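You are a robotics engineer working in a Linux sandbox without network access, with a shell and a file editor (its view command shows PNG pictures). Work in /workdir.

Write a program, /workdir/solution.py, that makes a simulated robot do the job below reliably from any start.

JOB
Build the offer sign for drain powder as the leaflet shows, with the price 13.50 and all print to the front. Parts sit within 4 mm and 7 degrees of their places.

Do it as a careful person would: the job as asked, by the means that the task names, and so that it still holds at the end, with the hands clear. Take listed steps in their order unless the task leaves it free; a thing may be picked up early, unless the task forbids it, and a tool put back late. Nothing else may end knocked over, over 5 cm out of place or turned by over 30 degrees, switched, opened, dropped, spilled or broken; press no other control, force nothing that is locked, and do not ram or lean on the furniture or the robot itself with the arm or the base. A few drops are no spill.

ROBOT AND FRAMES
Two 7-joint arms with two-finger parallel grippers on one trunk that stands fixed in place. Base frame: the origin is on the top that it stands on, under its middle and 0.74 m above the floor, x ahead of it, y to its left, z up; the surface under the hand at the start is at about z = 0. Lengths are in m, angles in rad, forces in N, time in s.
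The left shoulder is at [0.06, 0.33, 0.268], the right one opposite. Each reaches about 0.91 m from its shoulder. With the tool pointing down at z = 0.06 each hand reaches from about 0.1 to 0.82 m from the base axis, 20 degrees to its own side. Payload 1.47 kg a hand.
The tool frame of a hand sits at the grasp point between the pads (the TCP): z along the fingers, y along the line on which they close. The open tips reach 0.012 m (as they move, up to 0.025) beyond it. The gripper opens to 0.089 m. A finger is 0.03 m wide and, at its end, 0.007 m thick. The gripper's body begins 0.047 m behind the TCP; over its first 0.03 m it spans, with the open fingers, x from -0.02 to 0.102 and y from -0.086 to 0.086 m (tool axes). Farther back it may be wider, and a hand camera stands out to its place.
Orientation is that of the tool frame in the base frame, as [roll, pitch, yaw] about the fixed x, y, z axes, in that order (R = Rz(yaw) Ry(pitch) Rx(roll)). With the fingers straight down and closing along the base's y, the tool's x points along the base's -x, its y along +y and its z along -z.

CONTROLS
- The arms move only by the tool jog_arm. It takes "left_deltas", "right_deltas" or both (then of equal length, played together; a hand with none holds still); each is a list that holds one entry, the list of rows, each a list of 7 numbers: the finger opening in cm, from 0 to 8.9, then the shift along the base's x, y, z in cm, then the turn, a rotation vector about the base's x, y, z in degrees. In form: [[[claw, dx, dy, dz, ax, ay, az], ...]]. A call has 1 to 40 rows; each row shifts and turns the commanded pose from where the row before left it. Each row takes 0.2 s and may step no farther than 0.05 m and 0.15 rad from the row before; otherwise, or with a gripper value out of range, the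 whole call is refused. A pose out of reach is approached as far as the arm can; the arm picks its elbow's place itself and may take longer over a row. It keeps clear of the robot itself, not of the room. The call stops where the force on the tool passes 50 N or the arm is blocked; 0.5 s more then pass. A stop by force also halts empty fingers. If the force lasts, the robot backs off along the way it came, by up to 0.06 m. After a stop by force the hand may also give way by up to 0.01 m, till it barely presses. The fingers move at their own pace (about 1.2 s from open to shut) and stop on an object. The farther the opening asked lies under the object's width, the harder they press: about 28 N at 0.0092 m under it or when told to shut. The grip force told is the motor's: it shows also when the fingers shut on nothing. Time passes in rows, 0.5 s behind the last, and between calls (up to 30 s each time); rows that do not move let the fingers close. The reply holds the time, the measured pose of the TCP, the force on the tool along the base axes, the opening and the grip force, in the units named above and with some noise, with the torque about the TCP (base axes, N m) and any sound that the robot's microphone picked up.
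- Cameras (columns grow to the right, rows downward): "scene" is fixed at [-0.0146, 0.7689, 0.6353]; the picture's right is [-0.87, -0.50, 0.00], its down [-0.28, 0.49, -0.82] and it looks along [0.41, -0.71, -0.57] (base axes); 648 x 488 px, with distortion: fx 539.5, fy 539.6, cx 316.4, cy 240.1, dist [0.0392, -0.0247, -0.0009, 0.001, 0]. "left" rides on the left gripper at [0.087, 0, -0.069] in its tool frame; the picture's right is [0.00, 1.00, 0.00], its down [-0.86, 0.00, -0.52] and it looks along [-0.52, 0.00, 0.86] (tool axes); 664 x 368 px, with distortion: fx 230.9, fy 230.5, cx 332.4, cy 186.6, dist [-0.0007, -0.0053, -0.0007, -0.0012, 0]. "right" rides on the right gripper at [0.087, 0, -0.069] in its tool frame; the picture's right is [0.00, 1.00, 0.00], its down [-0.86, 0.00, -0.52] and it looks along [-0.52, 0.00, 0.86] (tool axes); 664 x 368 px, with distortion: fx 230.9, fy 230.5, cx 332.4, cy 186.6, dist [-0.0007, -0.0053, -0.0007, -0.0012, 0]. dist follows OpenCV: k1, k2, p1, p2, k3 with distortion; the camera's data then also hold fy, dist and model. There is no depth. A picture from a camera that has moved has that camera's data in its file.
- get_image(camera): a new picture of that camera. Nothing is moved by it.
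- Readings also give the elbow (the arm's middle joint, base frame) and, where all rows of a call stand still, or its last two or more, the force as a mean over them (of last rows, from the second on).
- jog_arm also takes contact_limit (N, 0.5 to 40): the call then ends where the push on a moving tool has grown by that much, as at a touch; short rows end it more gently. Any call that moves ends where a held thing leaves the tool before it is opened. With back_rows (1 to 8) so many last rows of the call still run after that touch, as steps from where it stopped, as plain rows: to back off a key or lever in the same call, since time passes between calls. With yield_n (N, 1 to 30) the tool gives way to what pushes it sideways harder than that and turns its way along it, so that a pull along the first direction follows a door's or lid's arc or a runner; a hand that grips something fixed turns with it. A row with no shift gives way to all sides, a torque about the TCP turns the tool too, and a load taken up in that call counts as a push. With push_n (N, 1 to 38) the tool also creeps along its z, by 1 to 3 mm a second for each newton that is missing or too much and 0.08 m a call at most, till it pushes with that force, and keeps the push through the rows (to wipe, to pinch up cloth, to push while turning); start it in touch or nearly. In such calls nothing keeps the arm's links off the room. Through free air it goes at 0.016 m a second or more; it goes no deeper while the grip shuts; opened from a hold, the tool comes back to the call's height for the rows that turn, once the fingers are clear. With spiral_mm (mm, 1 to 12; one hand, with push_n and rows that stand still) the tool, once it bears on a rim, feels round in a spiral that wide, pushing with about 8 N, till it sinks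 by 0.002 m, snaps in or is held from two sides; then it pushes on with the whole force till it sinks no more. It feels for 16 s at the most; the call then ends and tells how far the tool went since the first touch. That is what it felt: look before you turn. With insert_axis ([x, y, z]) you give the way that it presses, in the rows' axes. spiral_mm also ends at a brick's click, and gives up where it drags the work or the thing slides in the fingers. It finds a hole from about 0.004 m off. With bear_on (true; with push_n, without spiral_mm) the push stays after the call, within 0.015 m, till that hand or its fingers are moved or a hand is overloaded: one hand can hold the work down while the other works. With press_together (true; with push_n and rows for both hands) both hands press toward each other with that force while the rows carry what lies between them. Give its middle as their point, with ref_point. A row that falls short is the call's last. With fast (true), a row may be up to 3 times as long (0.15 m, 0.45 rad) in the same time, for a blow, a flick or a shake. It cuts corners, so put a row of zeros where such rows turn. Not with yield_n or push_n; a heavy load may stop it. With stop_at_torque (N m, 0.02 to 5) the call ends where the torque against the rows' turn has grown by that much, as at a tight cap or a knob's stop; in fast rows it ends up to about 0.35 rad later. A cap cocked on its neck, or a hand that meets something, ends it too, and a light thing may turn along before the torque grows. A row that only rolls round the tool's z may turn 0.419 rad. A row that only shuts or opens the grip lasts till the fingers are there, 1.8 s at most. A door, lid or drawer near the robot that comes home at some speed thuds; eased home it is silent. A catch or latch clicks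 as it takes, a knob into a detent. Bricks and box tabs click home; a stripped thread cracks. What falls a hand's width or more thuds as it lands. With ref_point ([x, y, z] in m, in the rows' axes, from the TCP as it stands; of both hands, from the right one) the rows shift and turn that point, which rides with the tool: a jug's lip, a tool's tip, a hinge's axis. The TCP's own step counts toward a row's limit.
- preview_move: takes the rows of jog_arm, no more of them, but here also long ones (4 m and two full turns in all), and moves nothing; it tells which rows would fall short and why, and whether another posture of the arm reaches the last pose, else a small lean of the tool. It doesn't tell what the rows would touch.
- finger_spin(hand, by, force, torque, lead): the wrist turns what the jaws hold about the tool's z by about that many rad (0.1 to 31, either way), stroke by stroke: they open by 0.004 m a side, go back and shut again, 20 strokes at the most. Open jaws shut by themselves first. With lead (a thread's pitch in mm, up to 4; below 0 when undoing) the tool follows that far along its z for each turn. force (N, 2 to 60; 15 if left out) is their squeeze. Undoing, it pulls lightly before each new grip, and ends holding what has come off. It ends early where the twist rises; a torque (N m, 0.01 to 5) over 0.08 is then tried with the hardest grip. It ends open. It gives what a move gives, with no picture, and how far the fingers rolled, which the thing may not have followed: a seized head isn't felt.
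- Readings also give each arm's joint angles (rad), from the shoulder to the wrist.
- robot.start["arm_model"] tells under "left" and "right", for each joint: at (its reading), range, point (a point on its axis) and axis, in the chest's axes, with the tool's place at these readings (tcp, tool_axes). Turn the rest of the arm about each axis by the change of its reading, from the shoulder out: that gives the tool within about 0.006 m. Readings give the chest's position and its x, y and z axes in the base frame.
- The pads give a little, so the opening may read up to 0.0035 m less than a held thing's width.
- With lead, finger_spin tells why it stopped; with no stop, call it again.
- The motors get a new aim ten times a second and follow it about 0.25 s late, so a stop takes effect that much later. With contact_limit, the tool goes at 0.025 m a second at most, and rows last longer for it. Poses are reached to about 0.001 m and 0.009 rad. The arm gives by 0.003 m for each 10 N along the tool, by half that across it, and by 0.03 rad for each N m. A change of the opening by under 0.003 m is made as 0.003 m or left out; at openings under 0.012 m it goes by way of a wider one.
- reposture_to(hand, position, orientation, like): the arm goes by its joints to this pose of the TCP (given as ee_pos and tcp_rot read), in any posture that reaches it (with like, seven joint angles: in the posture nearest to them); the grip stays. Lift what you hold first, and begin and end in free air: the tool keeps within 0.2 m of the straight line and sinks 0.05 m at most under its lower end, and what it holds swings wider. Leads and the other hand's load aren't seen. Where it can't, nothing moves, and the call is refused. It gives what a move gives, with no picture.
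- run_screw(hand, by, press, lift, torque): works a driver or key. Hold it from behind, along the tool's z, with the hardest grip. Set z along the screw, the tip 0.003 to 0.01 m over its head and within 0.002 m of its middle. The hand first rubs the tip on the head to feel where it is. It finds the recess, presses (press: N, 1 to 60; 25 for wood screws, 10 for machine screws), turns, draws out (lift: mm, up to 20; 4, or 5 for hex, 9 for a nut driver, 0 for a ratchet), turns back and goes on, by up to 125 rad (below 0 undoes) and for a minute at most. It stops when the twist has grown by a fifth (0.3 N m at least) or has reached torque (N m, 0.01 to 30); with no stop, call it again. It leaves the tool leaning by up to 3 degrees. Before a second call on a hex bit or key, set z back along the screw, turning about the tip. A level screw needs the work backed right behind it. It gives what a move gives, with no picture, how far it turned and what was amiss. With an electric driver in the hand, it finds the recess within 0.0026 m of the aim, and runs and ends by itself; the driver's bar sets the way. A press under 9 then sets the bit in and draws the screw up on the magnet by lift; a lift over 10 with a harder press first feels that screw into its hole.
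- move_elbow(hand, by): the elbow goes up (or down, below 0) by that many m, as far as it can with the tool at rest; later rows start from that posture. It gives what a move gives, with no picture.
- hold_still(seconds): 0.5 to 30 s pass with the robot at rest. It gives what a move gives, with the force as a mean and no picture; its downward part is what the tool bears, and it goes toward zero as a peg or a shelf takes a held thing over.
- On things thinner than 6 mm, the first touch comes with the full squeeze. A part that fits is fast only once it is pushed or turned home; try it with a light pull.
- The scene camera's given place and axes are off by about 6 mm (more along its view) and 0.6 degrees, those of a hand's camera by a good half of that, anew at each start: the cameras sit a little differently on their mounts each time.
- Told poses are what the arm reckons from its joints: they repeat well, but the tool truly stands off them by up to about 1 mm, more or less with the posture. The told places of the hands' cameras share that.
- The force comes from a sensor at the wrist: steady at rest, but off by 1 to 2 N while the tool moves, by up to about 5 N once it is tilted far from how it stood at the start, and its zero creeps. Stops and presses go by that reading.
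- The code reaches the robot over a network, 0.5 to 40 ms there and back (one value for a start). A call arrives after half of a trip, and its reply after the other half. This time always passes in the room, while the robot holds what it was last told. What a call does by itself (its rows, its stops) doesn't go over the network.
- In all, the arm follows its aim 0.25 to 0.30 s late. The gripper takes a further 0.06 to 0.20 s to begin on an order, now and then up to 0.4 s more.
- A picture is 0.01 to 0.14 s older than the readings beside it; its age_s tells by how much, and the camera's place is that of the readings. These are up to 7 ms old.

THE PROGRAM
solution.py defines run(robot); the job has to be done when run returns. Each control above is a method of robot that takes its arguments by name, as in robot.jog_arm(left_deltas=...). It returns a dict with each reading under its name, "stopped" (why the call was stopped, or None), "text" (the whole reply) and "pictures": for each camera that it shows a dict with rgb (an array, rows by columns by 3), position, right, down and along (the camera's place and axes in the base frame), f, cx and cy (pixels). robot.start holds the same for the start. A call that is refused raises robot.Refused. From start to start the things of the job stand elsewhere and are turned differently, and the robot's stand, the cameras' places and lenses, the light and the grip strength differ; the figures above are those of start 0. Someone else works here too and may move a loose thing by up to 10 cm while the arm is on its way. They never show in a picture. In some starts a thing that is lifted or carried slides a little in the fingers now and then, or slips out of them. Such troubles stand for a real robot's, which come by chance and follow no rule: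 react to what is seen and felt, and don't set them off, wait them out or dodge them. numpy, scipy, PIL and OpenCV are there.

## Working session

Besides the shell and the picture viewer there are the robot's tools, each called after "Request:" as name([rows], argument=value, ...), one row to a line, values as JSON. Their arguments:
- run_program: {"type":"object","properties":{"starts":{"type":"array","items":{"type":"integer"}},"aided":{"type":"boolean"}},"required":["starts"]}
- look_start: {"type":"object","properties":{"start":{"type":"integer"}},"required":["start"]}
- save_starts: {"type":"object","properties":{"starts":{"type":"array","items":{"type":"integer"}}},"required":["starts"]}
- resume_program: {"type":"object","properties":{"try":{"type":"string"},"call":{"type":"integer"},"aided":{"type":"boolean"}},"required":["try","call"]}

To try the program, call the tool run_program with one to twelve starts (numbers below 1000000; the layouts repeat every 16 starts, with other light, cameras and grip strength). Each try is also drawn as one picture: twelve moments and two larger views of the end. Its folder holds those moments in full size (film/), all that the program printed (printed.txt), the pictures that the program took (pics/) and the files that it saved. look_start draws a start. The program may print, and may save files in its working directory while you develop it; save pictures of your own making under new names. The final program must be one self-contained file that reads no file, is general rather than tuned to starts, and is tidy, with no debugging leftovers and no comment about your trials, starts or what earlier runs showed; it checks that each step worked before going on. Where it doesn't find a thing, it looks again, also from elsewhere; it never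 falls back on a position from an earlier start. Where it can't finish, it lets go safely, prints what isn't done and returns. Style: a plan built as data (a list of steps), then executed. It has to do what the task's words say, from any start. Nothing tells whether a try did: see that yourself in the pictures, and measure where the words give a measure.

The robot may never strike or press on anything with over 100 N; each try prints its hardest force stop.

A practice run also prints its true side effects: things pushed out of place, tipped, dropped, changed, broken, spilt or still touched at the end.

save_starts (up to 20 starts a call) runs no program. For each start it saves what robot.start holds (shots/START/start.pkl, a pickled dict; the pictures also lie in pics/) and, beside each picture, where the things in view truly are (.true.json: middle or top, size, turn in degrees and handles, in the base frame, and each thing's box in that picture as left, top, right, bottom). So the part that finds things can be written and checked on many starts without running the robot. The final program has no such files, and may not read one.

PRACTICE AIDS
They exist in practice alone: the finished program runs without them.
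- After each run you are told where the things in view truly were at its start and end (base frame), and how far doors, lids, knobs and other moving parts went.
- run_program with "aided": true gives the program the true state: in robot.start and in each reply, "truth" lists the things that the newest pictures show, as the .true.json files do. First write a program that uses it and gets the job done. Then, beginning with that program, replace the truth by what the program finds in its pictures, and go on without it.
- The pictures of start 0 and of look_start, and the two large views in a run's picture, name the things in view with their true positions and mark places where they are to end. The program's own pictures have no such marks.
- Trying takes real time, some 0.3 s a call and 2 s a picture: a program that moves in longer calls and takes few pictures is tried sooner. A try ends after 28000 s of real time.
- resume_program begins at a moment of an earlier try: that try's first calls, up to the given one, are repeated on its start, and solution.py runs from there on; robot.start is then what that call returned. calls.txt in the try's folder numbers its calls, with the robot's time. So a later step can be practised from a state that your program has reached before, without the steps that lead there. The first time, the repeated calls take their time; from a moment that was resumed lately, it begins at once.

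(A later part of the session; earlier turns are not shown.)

Request:
run_program(starts=[8,9,10,11,12,13,14,15], aided=true)

```text
start 8: the program ran to its end; ended at 64 s after 51 calls; force stops 0; side effects: none; picture: runs/010_start8/film.png
truly, at the start (base frame, m): sign post middle [0.188, 0.201, 0.066], turned -97.0 degrees; sign head middle [0.083, -0.141, 0.02], turned 11.0 degrees; figure one tile middle [0.366, 0.261, 0.038], turned -88.0 degrees; figure three tile middle [0.364, 0.315, 0.038], turned -88.0 degrees; figure five tile middle [0.293, 0.339, 0.038], turned -88.0 degrees; figure zero tile middle [0.299, 0.177, 0.038], turned -88.0 degrees; offer card middle [0.335, -0.263, 0.067], turned -106.0 degrees; drain powder card middle [0.292, -0.157, 0.036], turned -106.0 degrees; leaflet middle [0.51, 0.058, 0.133], turned -91.0 degrees; figure eight tile middle [0.295, 0.285, 0.038], turned -88.0 degrees; figure seven tile middle [0.368, 0.207, 0.038], turned -88.0 degrees; figure two tile middle [0.297, 0.231, 0.038], turned -88.0 degrees; figure holder middle [0.331, 0.26, 0.009], turned -88.0 degrees; card holder middle [0.309, -0.225, 0.011], turned -106.0 degrees; sign base middle [0.22, 0.05, 0.021], turned -90.0 degrees; post holder middle [0.188, 0.201, 0.015], turned -97.0 degrees
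truly, at the end (base frame, m): sign post middle [0.188, 0.201, 0.066], turned -97.0 degrees; sign head middle [0.083, -0.141, 0.02], turned 11.0 degrees; figure five tile middle [0.293, 0.339, 0.038], turned -88.0 degrees; figure zero tile middle [0.299, 0.177, 0.038], turned -88.0 degrees; offer card middle [0.335, -0.263, 0.067], turned -106.0 degrees; drain powder card middle [0.292, -0.157, 0.036], turned -106.0 degrees; sign base middle [0.22, 0.05, 0.021], turned -90.0 degrees; post holder middle [0.188, 0.201, 0.015], turned -97.0 degrees; figure two tile middle [0.297, 0.231, 0.038], turned -88.0 degrees; figure eight tile middle [0.295, 0.285, 0.038], turned -88.0 degrees; figure holder middle [0.331, 0.26, 0.009], turned -88.0 degrees; leaflet middle [0.51, 0.058, 0.133], turned -91.0 degrees; card holder middle [0.309, -0.225, 0.011], turned -106.0 degrees; floor cleaner card middle [0.259, -0.273, 0.036], turned -106.0 degrees

start 9: the program ran to its end; ended at 63 s after 50 calls; force stops 0; side effects: none; picture: runs/010_start9/film.png
truly, at the start (base frame, m): sign post middle [0.155, 0.059, 0.066], turned -72.0 degrees; sign head middle [0.149, -0.103, 0.02], turned 93.0 degrees; figure one tile middle [0.353, 0.316, 0.038], turned -103.0 degrees; figure three tile middle [0.365, 0.368, 0.038], turned -103.0 degrees; figure five tile middle [0.303, 0.411, 0.038], turned -103.0 degrees; figure zero tile middle [0.266, 0.253, 0.038], turned -103.0 degrees; offer card middle [0.463, -0.264, 0.067], turned -86.0 degrees; drain powder card middle [0.388, -0.179, 0.036], turned -86.0 degrees; figure seven tile middle [0.34, 0.263, 0.038], turned -103.0 degrees; sign base middle [0.32, 0.0, 0.021], turned -90.0 degrees; figure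 two tile middle [0.278, 0.306, 0.038], turned -103.0 degrees; figure eight tile middle [0.291, 0.358, 0.038], turned -103.0 degrees; figure holder middle [0.319, 0.324, 0.009], turned -103.0 degrees; card holder middle [0.427, -0.237, 0.011], turned -86.0 degrees; floor cleaner card middle [0.396, -0.299, 0.036], turned -86.0 degrees; leaflet middle [0.646, 0.114, 0.133], turned -91.0 degrees
truly, at the end (base frame, m): sign post middle [0.155, 0.059, 0.066], turned -72.0 degrees; sign head middle [0.149, -0.103, 0.02], turned 93.0 degrees; figure five tile middle [0.303, 0.411, 0.038], turned -103.0 degrees; figure zero tile middle [0.266, 0.253, 0.038], turned -103.0 degrees; offer card middle [0.463, -0.264, 0.067], turned -86.0 degrees; drain powder card middle [0.388, -0.179, 0.036], turned -86.0 degrees; sign base middle [0.32, 0.0, 0.021], turned -90.0 degrees; post holder middle [0.155, 0.059, 0.015], turned -72.0 degrees; figure seven tile middle [0.34, 0.263, 0.038], turned -103.0 degrees; card holder middle [0.427, -0.237, 0.011], turned -86.0 degrees; figure two tile middle [0.278, 0.306, 0.038], turned -103.0 degrees; floor cleaner card middle [0.396, -0.299, 0.036], turned -86.0 degrees; leaflet middle [0.646, 0.114, 0.133], turned -91.0 degrees; figure holder middle [0.319, 0.324, 0.009], turned -103.0 degrees; figure eight tile middle [0.291, 0.358, 0.038], turned -103.0 degrees

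start 10: the program ran to its end; ended at 63 s after 50 calls; force stops 0; side effects: none; picture: runs/010_start10/film.png
truly, at the start (base frame, m): sign post middle [0.237, 0.15, 0.066], turned -62.0 degrees; sign head middle [0.181, -0.197, 0.02], turned 105.0 degrees; figure one tile middle [0.44, 0.294, 0.038], turned -72.0 degrees; figure three tile middle [0.424, 0.346, 0.038], turned -72.0 degrees; figure five tile middle [0.349, 0.35, 0.038], turned -72.0 degrees; figure zero tile middle [0.398, 0.196, 0.038], turned -72.0 degrees; offer card middle [0.42, -0.27, 0.067], turned -106.0 degrees; drain powder card middle [0.378, -0.164, 0.036], turned -106.0 degrees; figure seven tile middle [0.457, 0.243, 0.038], turned -72.0 degrees; figure eight tile middle [0.365, 0.299, 0.038], turned -72.0 degrees; figure two tile middle [0.382, 0.247, 0.038], turned -72.0 degrees; figure holder middle [0.407, 0.284, 0.009], turned -72.0 degrees; leaflet middle [0.653, 0.072, 0.133], turned -81.0 degrees; post holder middle [0.237, 0.15, 0.015], turned -62.0 degrees; sign base middle [0.32, 0.0, 0.021], turned -90.0 degrees; card holder middle [0.395, -0.231, 0.011], turned -106.0 degrees
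truly, at the end (base frame, m): sign head middle [0.181, -0.197, 0.02], turned 105.0 degrees; offer card middle [0.42, -0.27, 0.067], turned -106.0 degrees; drain powder card middle [0.378, -0.164, 0.036], turned -106.0 degrees; sign base middle [0.32, 0.0, 0.021], turned -90.0 degrees; post holder middle [0.237, 0.15, 0.015], turned -62.0 degrees; card holder middle [0.395, -0.231, 0.011], turned -106.0 degrees; floor cleaner card middle [0.344, -0.279, 0.036], turned -106.0 degrees; leaflet middle [0.653, 0.072, 0.133], turned -81.0 degrees

start 11: the program ran to its end; ended at 64 s after 51 calls; force stops 0; side effects: none; picture: runs/010_start11/film.png
truly, at the start (base frame, m): sign post middle [0.119, -0.008, 0.066], turned -74.0 degrees; sign head middle [0.208, -0.347, 0.02], turned 71.0 degrees; figure one tile middle [0.301, 0.159, 0.038], turned -85.0 degrees; figure three tile middle [0.296, 0.213, 0.038], turned -85.0 degrees; figure five tile middle [0.224, 0.234, 0.038], turned -85.0 degrees; figure zero tile middle [0.238, 0.073, 0.038], turned -85.0 degrees; offer card middle [0.387, -0.406, 0.067], turned -93.0 degrees; drain powder card middle [0.323, -0.312, 0.036], turned -93.0 degrees; leaflet middle [0.596, -0.197, 0.133], turned -82.0 degrees; figure seven tile middle [0.305, 0.106, 0.038], turned -85.0 degrees; sign base middle [0.27, -0.15, 0.021], turned -90.0 degrees; card holder middle [0.354, -0.374, 0.011], turned -93.0 degrees; floor cleaner card middle [0.316, -0.432, 0.036], turned -93.0 degrees; figure two tile middle [0.233, 0.126, 0.038], turned -85.0 degrees; figure holder middle [0.266, 0.156, 0.009], turned -85.0 degrees; figure eight tile middle [0.228, 0.18, 0.038], turned -85.0 degrees
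truly, at the end (base frame, m): sign post middle [0.119, -0.008, 0.066], turned -74.0 degrees; sign head middle [0.208, -0.347, 0.02], turned 71.0 degrees; figure one tile middle [0.301, 0.159, 0.038], turned -85.0 degrees; figure three tile middle [0.296, 0.213, 0.038], turned -85.0 degrees; figure five tile middle [0.224, 0.234, 0.038], turned -85.0 degrees; figure zero tile middle [0.238, 0.073, 0.038], turned -85.0 degrees; offer card middle [0.387, -0.406, 0.067], turned -93.0 degrees; drain powder card middle [0.323, -0.312, 0.036], turned -93.0 degrees; sign base middle [0.27, -0.15, 0.021], turned -90.0 degrees; post holder middle [0.119, -0.008, 0.015], turned -74.0 degrees; card holder middle [0.354, -0.374, 0.011], turned -93.0 degrees; figure seven tile middle [0.305, 0.106, 0.038], turned -85.0 degrees; figure two tile middle [0.233, 0.126, 0.038], turned -85.0 degrees; floor cleaner card middle [0.316, -0.432, 0.036], turned -93.0 degrees; leaflet middle [0.596, -0.197, 0.133], turned -82.0 degrees; figure holder middle [0.266, 0.156, 0.009], turned -85.0 degrees

start 12: the program ran to its end; ended at 63 s after 50 calls; force stops 0; side effects: none; picture: runs/010_start12/film.png
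truly, at the start (base frame, m): sign post middle [0.18, 0.173, 0.066], turned -99.0 degrees; sign head middle [0.175, -0.185, 0.02], turned 166.0 degrees; figure one tile middle [0.422, 0.398, 0.038], turned -72.0 degrees; figure three tile middle [0.405, 0.45, 0.038], turned -72.0 degrees; figure five tile middle [0.33, 0.453, 0.038], turned -72.0 degrees; figure zero tile middle [0.381, 0.299, 0.038], turned -72.0 degrees; offer card middle [0.486, -0.21, 0.067], turned -86.0 degrees; drain powder card middle [0.41, -0.124, 0.036], turned -86.0 degrees; figure eight tile middle [0.347, 0.402, 0.038], turned -72.0 degrees; figure seven tile middle [0.439, 0.347, 0.038], turned -72.0 degrees; figure two tile middle [0.364, 0.351, 0.038], turned -72.0 degrees; figure holder middle [0.389, 0.387, 0.009], turned -72.0 degrees; sign base middle [0.32, 0.1, 0.021], turned -90.0 degrees; leaflet middle [0.658, 0.032, 0.133], turned -87.0 degrees; post holder middle [0.18, 0.173, 0.015], turned -99.0 degrees; card holder middle [0.449, -0.182, 0.011], turned -86.0 degrees
truly, at the end (base frame, m): sign post middle [0.18, 0.173, 0.066], turned -99.0 degrees; sign head middle [0.175, -0.185, 0.02], turned 166.0 degrees; offer card middle [0.486, -0.21, 0.067], turned -86.0 degrees; drain powder card middle [0.41, -0.124, 0.036], turned -86.0 degrees; sign base middle [0.32, 0.1, 0.021], turned -90.0 degrees; post holder middle [0.18, 0.173, 0.015], turned -99.0 degrees; leaflet middle [0.658, 0.032, 0.133], turned -87.0 degrees; card holder middle [0.449, -0.182, 0.011], turned -86.0 degrees; floor cleaner card middle [0.418, -0.244, 0.036], turned -86.0 degrees

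start 13: the program ran to its end; ended at 63 s after 51 calls; force stops 0; side effects: none; picture: runs/010_start13/film.png
truly, at the start (base frame, m): sign post middle [0.209, -0.063, 0.066], turned -88.0 degrees; sign head middle [0.109, -0.514, 0.02], turned -10.0 degrees; figure one tile middle [0.413, 0.077, 0.038], turned -75.0 degrees; figure three tile middle [0.398, 0.129, 0.038], turned -75.0 degrees; figure five tile middle [0.324, 0.137, 0.038], turned -75.0 degrees; figure zero tile middle [0.366, -0.019, 0.038], turned -75.0 degrees; offer card middle [0.446, -0.518, 0.067], turned -95.0 degrees; drain powder card middle [0.385, -0.422, 0.036], turned -95.0 degrees; figure two tile middle [0.352, 0.033, 0.038], turned -75.0 degrees; figure seven tile middle [0.427, 0.025, 0.038], turned -75.0 degrees; figure eight tile middle [0.338, 0.085, 0.038], turned -75.0 degrees; figure holder middle [0.379, 0.068, 0.009], turned -75.0 degrees; leaflet middle [0.59, -0.305, 0.133], turned -91.0 degrees; sign base middle [0.32, -0.2, 0.021], turned -90.0 degrees; post holder middle [0.209, -0.063, 0.015], turned -88.0 degrees; card holder middle [0.414, -0.485, 0.011], turned -95.0 degrees
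truly, at the end (base frame, m): sign post middle [0.209, -0.063, 0.066], turned -88.0 degrees; sign head middle [0.109, -0.514, 0.02], turned -10.0 degrees; figure one tile middle [0.413, 0.077, 0.038], turned -75.0 degrees; figure five tile middle [0.324, 0.137, 0.038], turned -75.0 degrees; figure zero tile middle [0.366, -0.019, 0.038], turned -75.0 degrees; offer card middle [0.446, -0.518, 0.067], turned -95.0 degrees; drain powder card middle [0.385, -0.422, 0.036], turned -95.0 degrees; sign base middle [0.32, -0.2, 0.021], turned -90.0 degrees; post holder middle [0.209, -0.063, 0.015], turned -88.0 degrees; figure two tile middle [0.352, 0.033, 0.038], turned -75.0 degrees; figure seven tile middle [0.427, 0.025, 0.038], turned -75.0 degrees; leaflet middle [0.59, -0.305, 0.133], turned -91.0 degrees; figure eight tile middle [0.338, 0.085, 0.038], turned -75.0 degrees; figure holder middle [0.379, 0.068, 0.009], turned -75.0 degrees; card holder middle [0.414, -0.485, 0.011], turned -95.0 degrees; floor cleaner card middle [0.373, -0.541, 0.036], turned -95.0 degrees

start 14: the program ran to its end; ended at 62 s after 50 calls; force stops 0; side effects: none; picture: runs/010_start14/film.png
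truly, at the start (base frame, m): sign post middle [0.165, 0.188, 0.066], turned -90.0 degrees; sign head middle [0.494, -0.15, 0.02], turned 91.0 degrees; figure one tile middle [0.306, 0.389, 0.038], turned -77.0 degrees; figure three tile middle [0.293, 0.441, 0.038], turned -77.0 degrees; figure five tile middle [0.219, 0.452, 0.038], turned -77.0 degrees; figure zero tile middle [0.256, 0.294, 0.038], turned -77.0 degrees; offer card middle [0.416, -0.247, 0.067], turned -79.0 degrees; drain powder card middle [0.33, -0.172, 0.036], turned -79.0 degrees; figure seven tile middle [0.318, 0.336, 0.038], turned -77.0 degrees; figure eight tile middle [0.231, 0.399, 0.038], turned -77.0 degrees; figure holder middle [0.272, 0.381, 0.009], turned -77.0 degrees; figure two tile middle [0.244, 0.347, 0.038], turned -77.0 degrees; sign base middle [0.32, 0.05, 0.021], turned -90.0 degrees; leaflet middle [0.656, 0.108, 0.133], turned -95.0 degrees; post holder middle [0.165, 0.188, 0.015], turned -90.0 degrees; card holder middle [0.376, -0.224, 0.011], turned -79.0 degrees
truly, at the end (base frame, m): sign post middle [0.165, 0.188, 0.066], turned -90.0 degrees; sign head middle [0.494, -0.15, 0.02], turned 91.0 degrees; figure one tile middle [0.306, 0.389, 0.038], turned -77.0 degrees; figure three tile middle [0.293, 0.441, 0.038], turned -77.0 degrees; figure five tile middle [0.219, 0.452, 0.038], turned -77.0 degrees; figure zero tile middle [0.256, 0.294, 0.038], turned -77.0 degrees; offer card middle [0.416, -0.247, 0.067], turned -79.0 degrees; drain powder card middle [0.33, -0.172, 0.036], turned -79.0 degrees; sign base middle [0.32, 0.05, 0.021], turned -90.0 degrees; post holder middle [0.165, 0.188, 0.015], turned -90.0 degrees; figure seven tile middle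 [0.318, 0.336, 0.038], turned -77.0 degrees; card holder middle [0.376, -0.224, 0.011], turned -79.0 degrees; figure two tile middle [0.244, 0.347, 0.038], turned -77.0 degrees; leaflet middle [0.656, 0.108, 0.133], turned -95.0 degrees; floor cleaner card middle [0.353, -0.29, 0.036], turned -79.0 degrees; figure holder middle [0.272, 0.381, 0.009], turned -77.0 degrees

start 15: the program ran to its end; ended at 64 s after 51 calls; force stops 0; side effects: none; picture: runs/010_start15/film.png
truly, at the start (base frame, m): sign post middle [0.298, 0.084, 0.066], turned -111.0 degrees; sign head middle [0.177, -0.307, 0.02], turned -66.0 degrees; figure one tile middle [0.469, 0.156, 0.038], turned -84.0 degrees; figure three tile middle [0.463, 0.21, 0.038], turned -84.0 degrees; figure five tile middle [0.391, 0.229, 0.038], turned -84.0 degrees; figure zero tile middle [0.408, 0.068, 0.038], turned -84.0 degrees; offer card middle [0.479, -0.396, 0.067], turned -85.0 degrees; drain powder card middle [0.402, -0.312, 0.036], turned -85.0 degrees; figure eight tile middle [0.397, 0.176, 0.038], turned -84.0 degrees; figure seven tile middle [0.475, 0.103, 0.038], turned -84.0 degrees; figure two tile middle [0.402, 0.122, 0.038], turned -84.0 degrees; figure holder middle [0.434, 0.152, 0.009], turned -84.0 degrees; leaflet middle [0.627, -0.208, 0.133], turned -87.0 degrees; sign base middle [0.32, -0.1, 0.021], turned -90.0 degrees; card holder middle [0.442, -0.369, 0.011], turned -85.0 degrees; post holder middle [0.298, 0.084, 0.015], turned -111.0 degrees
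truly, at the end (base frame, m): sign post middle [0.298, 0.084, 0.066], turned -111.0 degrees; sign head middle [0.177, -0.307, 0.02], turned -66.0 degrees; figure zero tile middle [0.408, 0.068, 0.038], turned -84.0 degrees; offer card middle [0.479, -0.396, 0.067], turned -85.0 degrees; drain powder card middle [0.402, -0.312, 0.036], turned -85.0 degrees; sign base middle [0.32, -0.1, 0.021], turned -90.0 degrees; post holder middle [0.298, 0.084, 0.015], turned -111.0 degrees; figure two tile middle [0.402, 0.122, 0.038], turned -84.0 degrees; figure seven tile middle [0.475, 0.103, 0.038], turned -84.0 degrees; figure holder middle [0.434, 0.152, 0.009], turned -84.0 degrees; leaflet middle [0.627, -0.208, 0.133], turned -87.0 degrees; card holder middle [0.442, -0.369, 0.011], turned -85.0 degrees; floor cleaner card middle [0.412, -0.432, 0.036], turned -85.0 degrees
```

```bash
cd /workdir && cat runs/009_start*/printed.txt runs/010_start*/printed.txt | head; ls runs/009_start0 runs/009_start0/pics; cat dev/mont.py; mkdir -p data; for i in $(seq 0 15); do d=$(ls -d runs/009_start$i runs/010_start$i 2>/dev/null); ln -sfn /workdir/$d data/$i; done
```

```text
runs/009_start0:
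calls.txt
film
film.png
left0.pkl
left1.pkl
left2.pkl
left3.pkl
left4.pkl
pics
printed.txt
right0.pkl
right1.pkl
right2.pkl
right3.pkl
right4.pkl
solution.py

runs/009_start0/pics:
000_left.json
000_left.png
000_right.json
000_right.png
000_scene.json
000_scene.png
008_right.json
008_right.png
012_right.json
012_right.png
018_right.json
018_right.png
024_right.json
024_right.png
031_right.json
031_right.png
038_left.json
038_left.png
042_left.json
042_left.png
048_left.json
048_left.png
053_left.json
053_left.png
060_left.json
060_left.png
import sys,cv2,numpy as np
# usage: mont.py out cols scale [rot] files...
out,cols,sc=sys.argv[1],int(sys.argv[2]),float(sys.argv[3])
fs=sys.argv[4:]; rot=False
if fs[0]=='rot': rot=True; fs=fs[1:]
ims=[]
for f in fs:
    im=cv2.imread(f)
    if rot and im.shape[0]==368: im=im[::-1,::-1]
    im=cv2.resize(im,None,fx=sc,fy=sc,interpolation=cv2.INTER_CUBIC if sc>=1 else cv2.INTER_AREA)
    im=(255*(im/255.)**0.75).astype(np.uint8).copy()
    cv2.putText(im,f.split('/')[-1][:-4],(4,16),0,0.55,(0,255,255),1)
    ims.append(im)
H=max(i.shape[0] for i in ims);W=max(i.shape[1] for i in ims)
rows=-(-len(ims)//cols)
o=np.zeros((rows*H,cols*W,3),np.uint8)
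for k,i in enumerate(ims): o[k//cols*H:k//cols*H+i.shape[0],k%cols*W:k%cols*W+i.shape[1]]=i
cv2.imwrite(out,o)
```

```bash
cd /workdir && python3 dev/mont.py a.png 3 1 rot $(ls data/2/pics/0[0-9][1-9]_*.png data/2/pics/0[1-9]0_*.png| sort)
```

```text
ls: cannot access 'data/2/pics/0[1-9]0_*.png': No such file or directory
```

View /workdir/a.png

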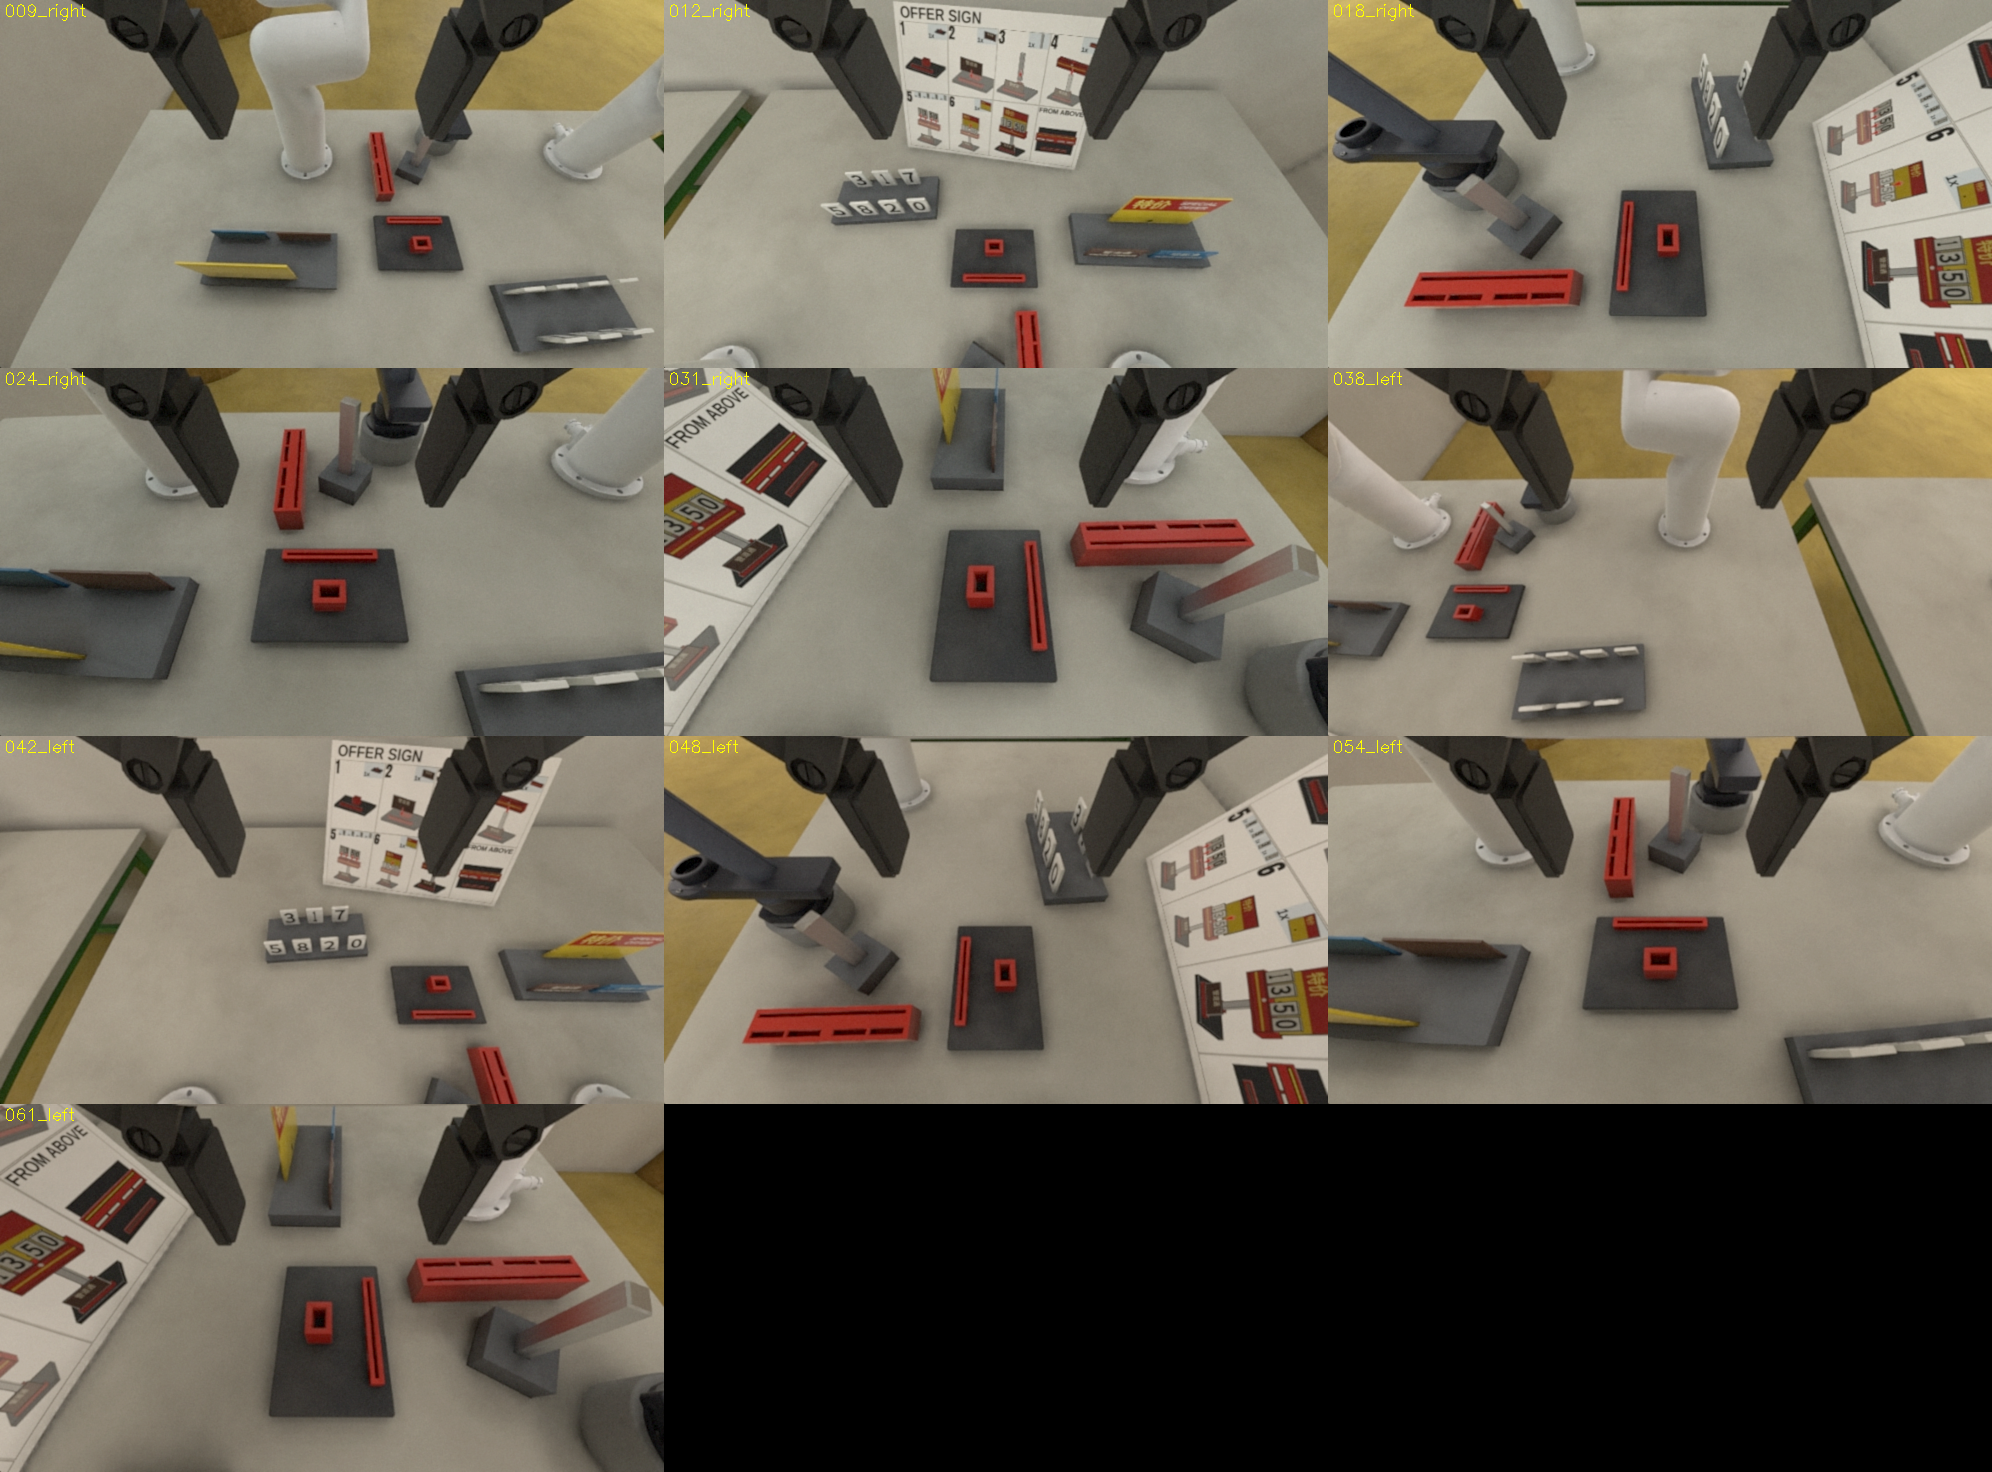

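```bash
cd /workdir && python3 - <<'EOF'
import pickle,cv2,numpy as np
ims=[]
for L in range(16):
    p=pickle.load(open(f'data/{L}/right0.pkl','rb'))['pic']
    im=cv2.resize(p['rgb'][::-1,::-1,::-1],None,fx=.72,fy=.72,interpolation=cv2.INTER_AREA); cv2.putText(im,str(L),(4,16),0,.6,(0,255,255),1); ims.append(im)
cv2.imwrite('a.png',np.vstack([np.hstack(ims[i:i+4]) for i in range(0,16,4)]))
EOF
```

```text
(no output)
```

View /workdir/a.png

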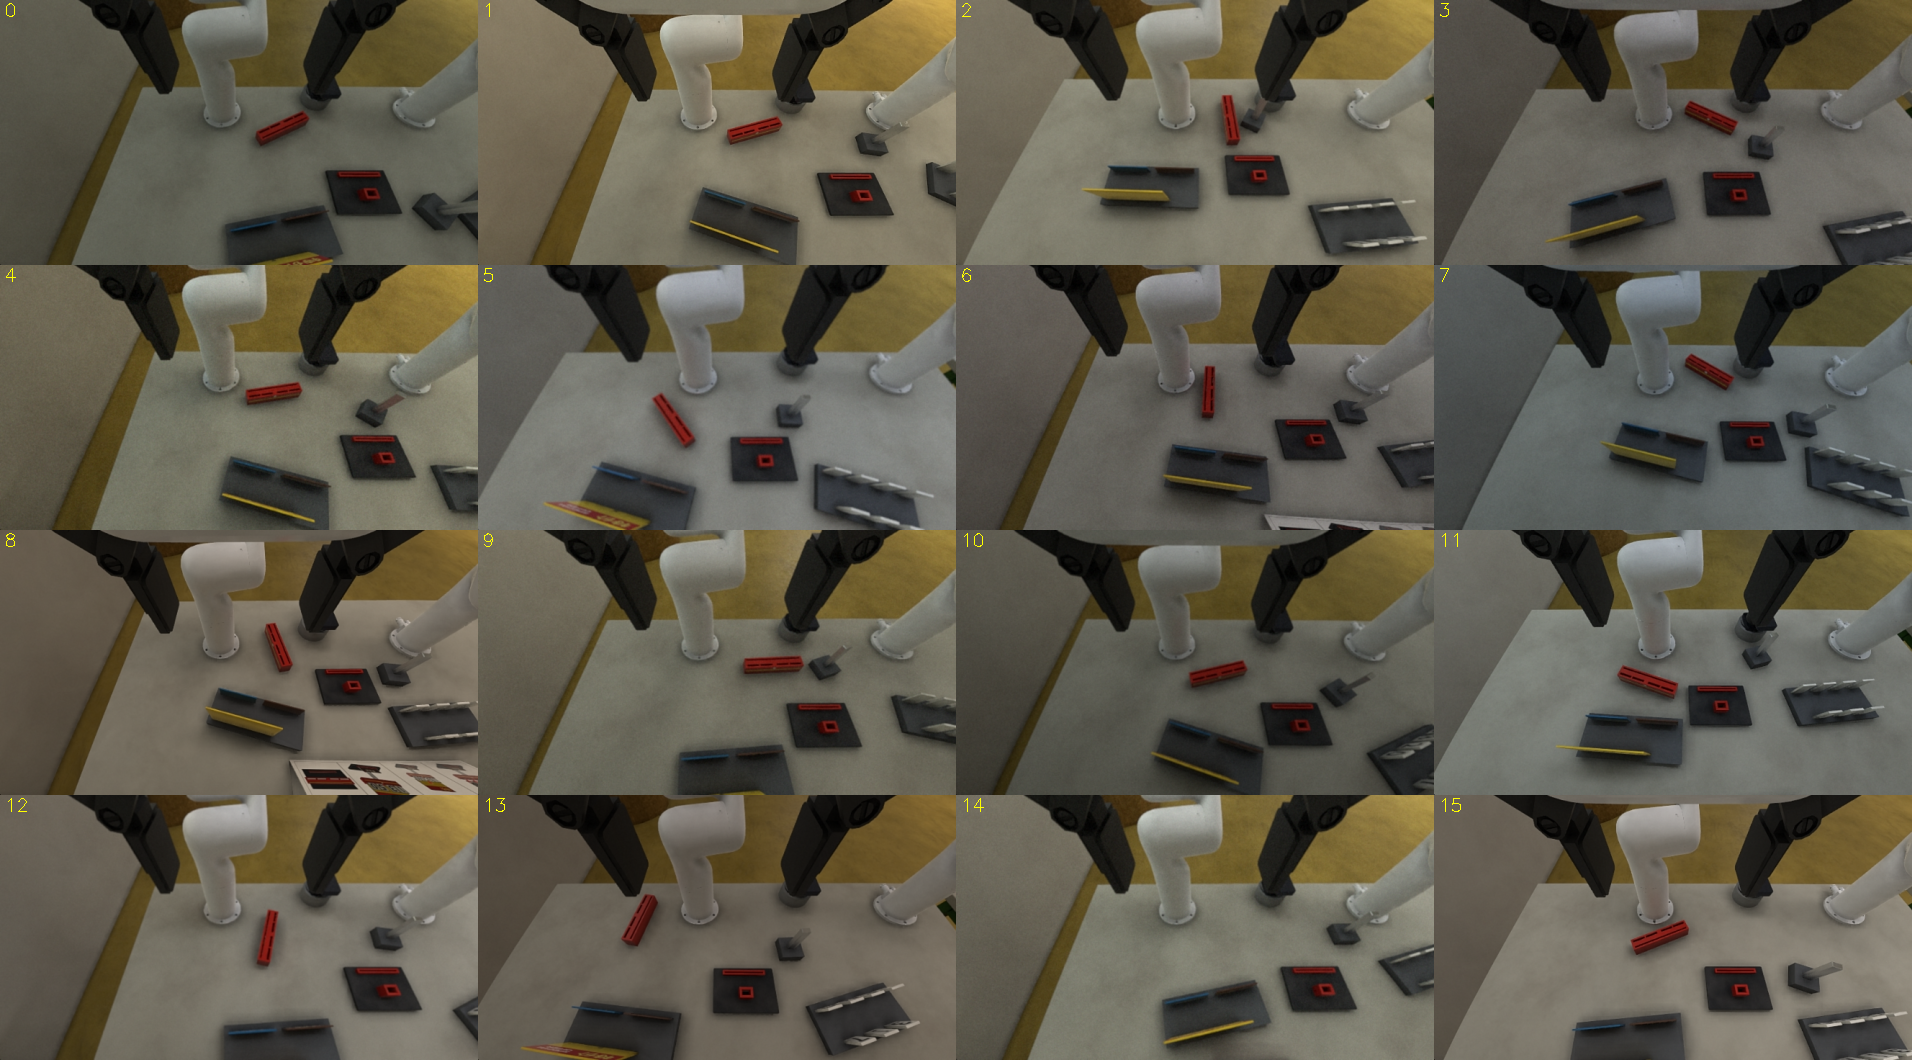

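```bash
cd /workdir && ls runs/007_start9/*.pkl | xargs -n1 basename | tr '\n' ' '; python3 - <<'EOF'
import pickle,cv2,numpy as np,glob,os
fs=sorted(glob.glob('runs/007_start9/*.pkl'),key=os.path.getmtime)
d=pickle.load(open(fs[0],'rb')); print(d.keys(), d['pic'].keys()); 
for k in d:
    if k not in('pic',): print(k, str(d[k])[:1200])
fs=[f for f in fs if any(k in f for k in('pre','grip','hover'))]
ims=[]
for f in fs:
    p=pickle.load(open(f,'rb'))['pic']
    im=(255*(p['rgb'][::-1,::-1,::-1]/255.)**.75).astype(np.uint8).copy(); cv2.putText(im,os.path.basename(f),(4,16),0,.6,(0,255,255),1); ims.append(im)
while len(ims)%3: ims.append(ims[0]*0)
cv2.imwrite('a.png',np.vstack([np.hstack(ims[i:i+3]) for i in range(0,len(ims),3)]))
EOF
```

```text
drain_powder_card_after.pkl drain_powder_card_grip.pkl drain_powder_card_hover.pkl drain_powder_card_in.pkl drain_powder_card_pre.pkl end.pkl figure_five_tile_after.pkl figure_five_tile_grip.pkl figure_five_tile_hover.pkl figure_five_tile_in.pkl figure_five_tile_pre.pkl figure_one_tile_after.pkl figure_one_tile_grip.pkl figure_one_tile_hover.pkl figure_one_tile_in.pkl figure_one_tile_pre.pkl figure_three_tile_after.pkl figure_three_tile_grip.pkl figure_three_tile_hover.pkl figure_three_tile_in.pkl figure_three_tile_pre.pkl figure_zero_tile_after.pkl figure_zero_tile_grip.pkl figure_zero_tile_hover.pkl figure_zero_tile_in.pkl figure_zero_tile_pre.pkl head_after.pkl head_hover.pkl head_in.pkl offer_after.pkl offer_card_grip.pkl offer_card_pre.pkl offer_hover.pkl sign_head_grip.pkl sign_head_pre.pkl sign_post_after.pkl sign_post_grip.pkl sign_post_hover.pkl sign_post_in.pkl sign_post_pre.pkl dict_keys(['pic', 'o']) dict_keys(['position', 'right', 'down', 'along', 'f', 'cx', 'cy', 'fy', 'dist', 'model', 'age_s', 'rgb'])
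o {'stopped': None, 'text': 'taken', 'taken': '', 'truth': [{'name': 'sign post', 'centre': [0.155, 0.059, 0.066], 'size': [0.02, 0.012, 0.12], 'yaw': -72.0, 'tilt': 0, 'foot_top_z': [0.006, 0.126]}, {'name': 'sign head', 'centre': [0.149, -0.103, 0.02], 'size': [0.172, 0.034, 0.04], 'yaw': 93.0, 'tilt': 0, 'foot_top_z': [0.0, 0.04]}, {'name': 'figure one tile', 'centre': [0.353, 0.316, 0.038], 'size': [0.034, 0.005, 0.066], 'yaw': -103.0, 'tilt': 0, 'foot_top_z': [0.005, 0.071]}, {'name': 'figure three tile', 'centre': [0.365, 0.368, 0.038], 'size': [0.034, 0.005, 0.066], 'yaw': -103.0, 'tilt': 0, 'foot_top_z': [0.005, 0.071]}, {'name': 'figure five tile', 'centre': [0.303, 0.411, 0.038], 'size': [0.034, 0.005, 0.066], 'yaw': -103.0, 'tilt': 0, 'foot_top_z': [0.005, 0.071]}, {'name': 'figure zero tile', 'centre': [0.266, 0.253, 0.038], 'size': [0.034, 0.005, 0.066], 'yaw': -103.0, 'tilt': 0, 'foot_top_z': [0.005, 0.071]}, {'name': 'offer card', 'centre': [0.463, -0.264, 0.067], 'size': [0.16, 0.003, 0.125], 'yaw': -86.0, 'tilt': 0, 'foot_top_z': [0.004, 0.129]}, {'name': 'drain powder card', 'centre': [0.388, -0.179, 0.036], 'size': [0.1, 0.003, 0.052], 'yaw': -86.0, 'tilt': 0, 'foo
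```

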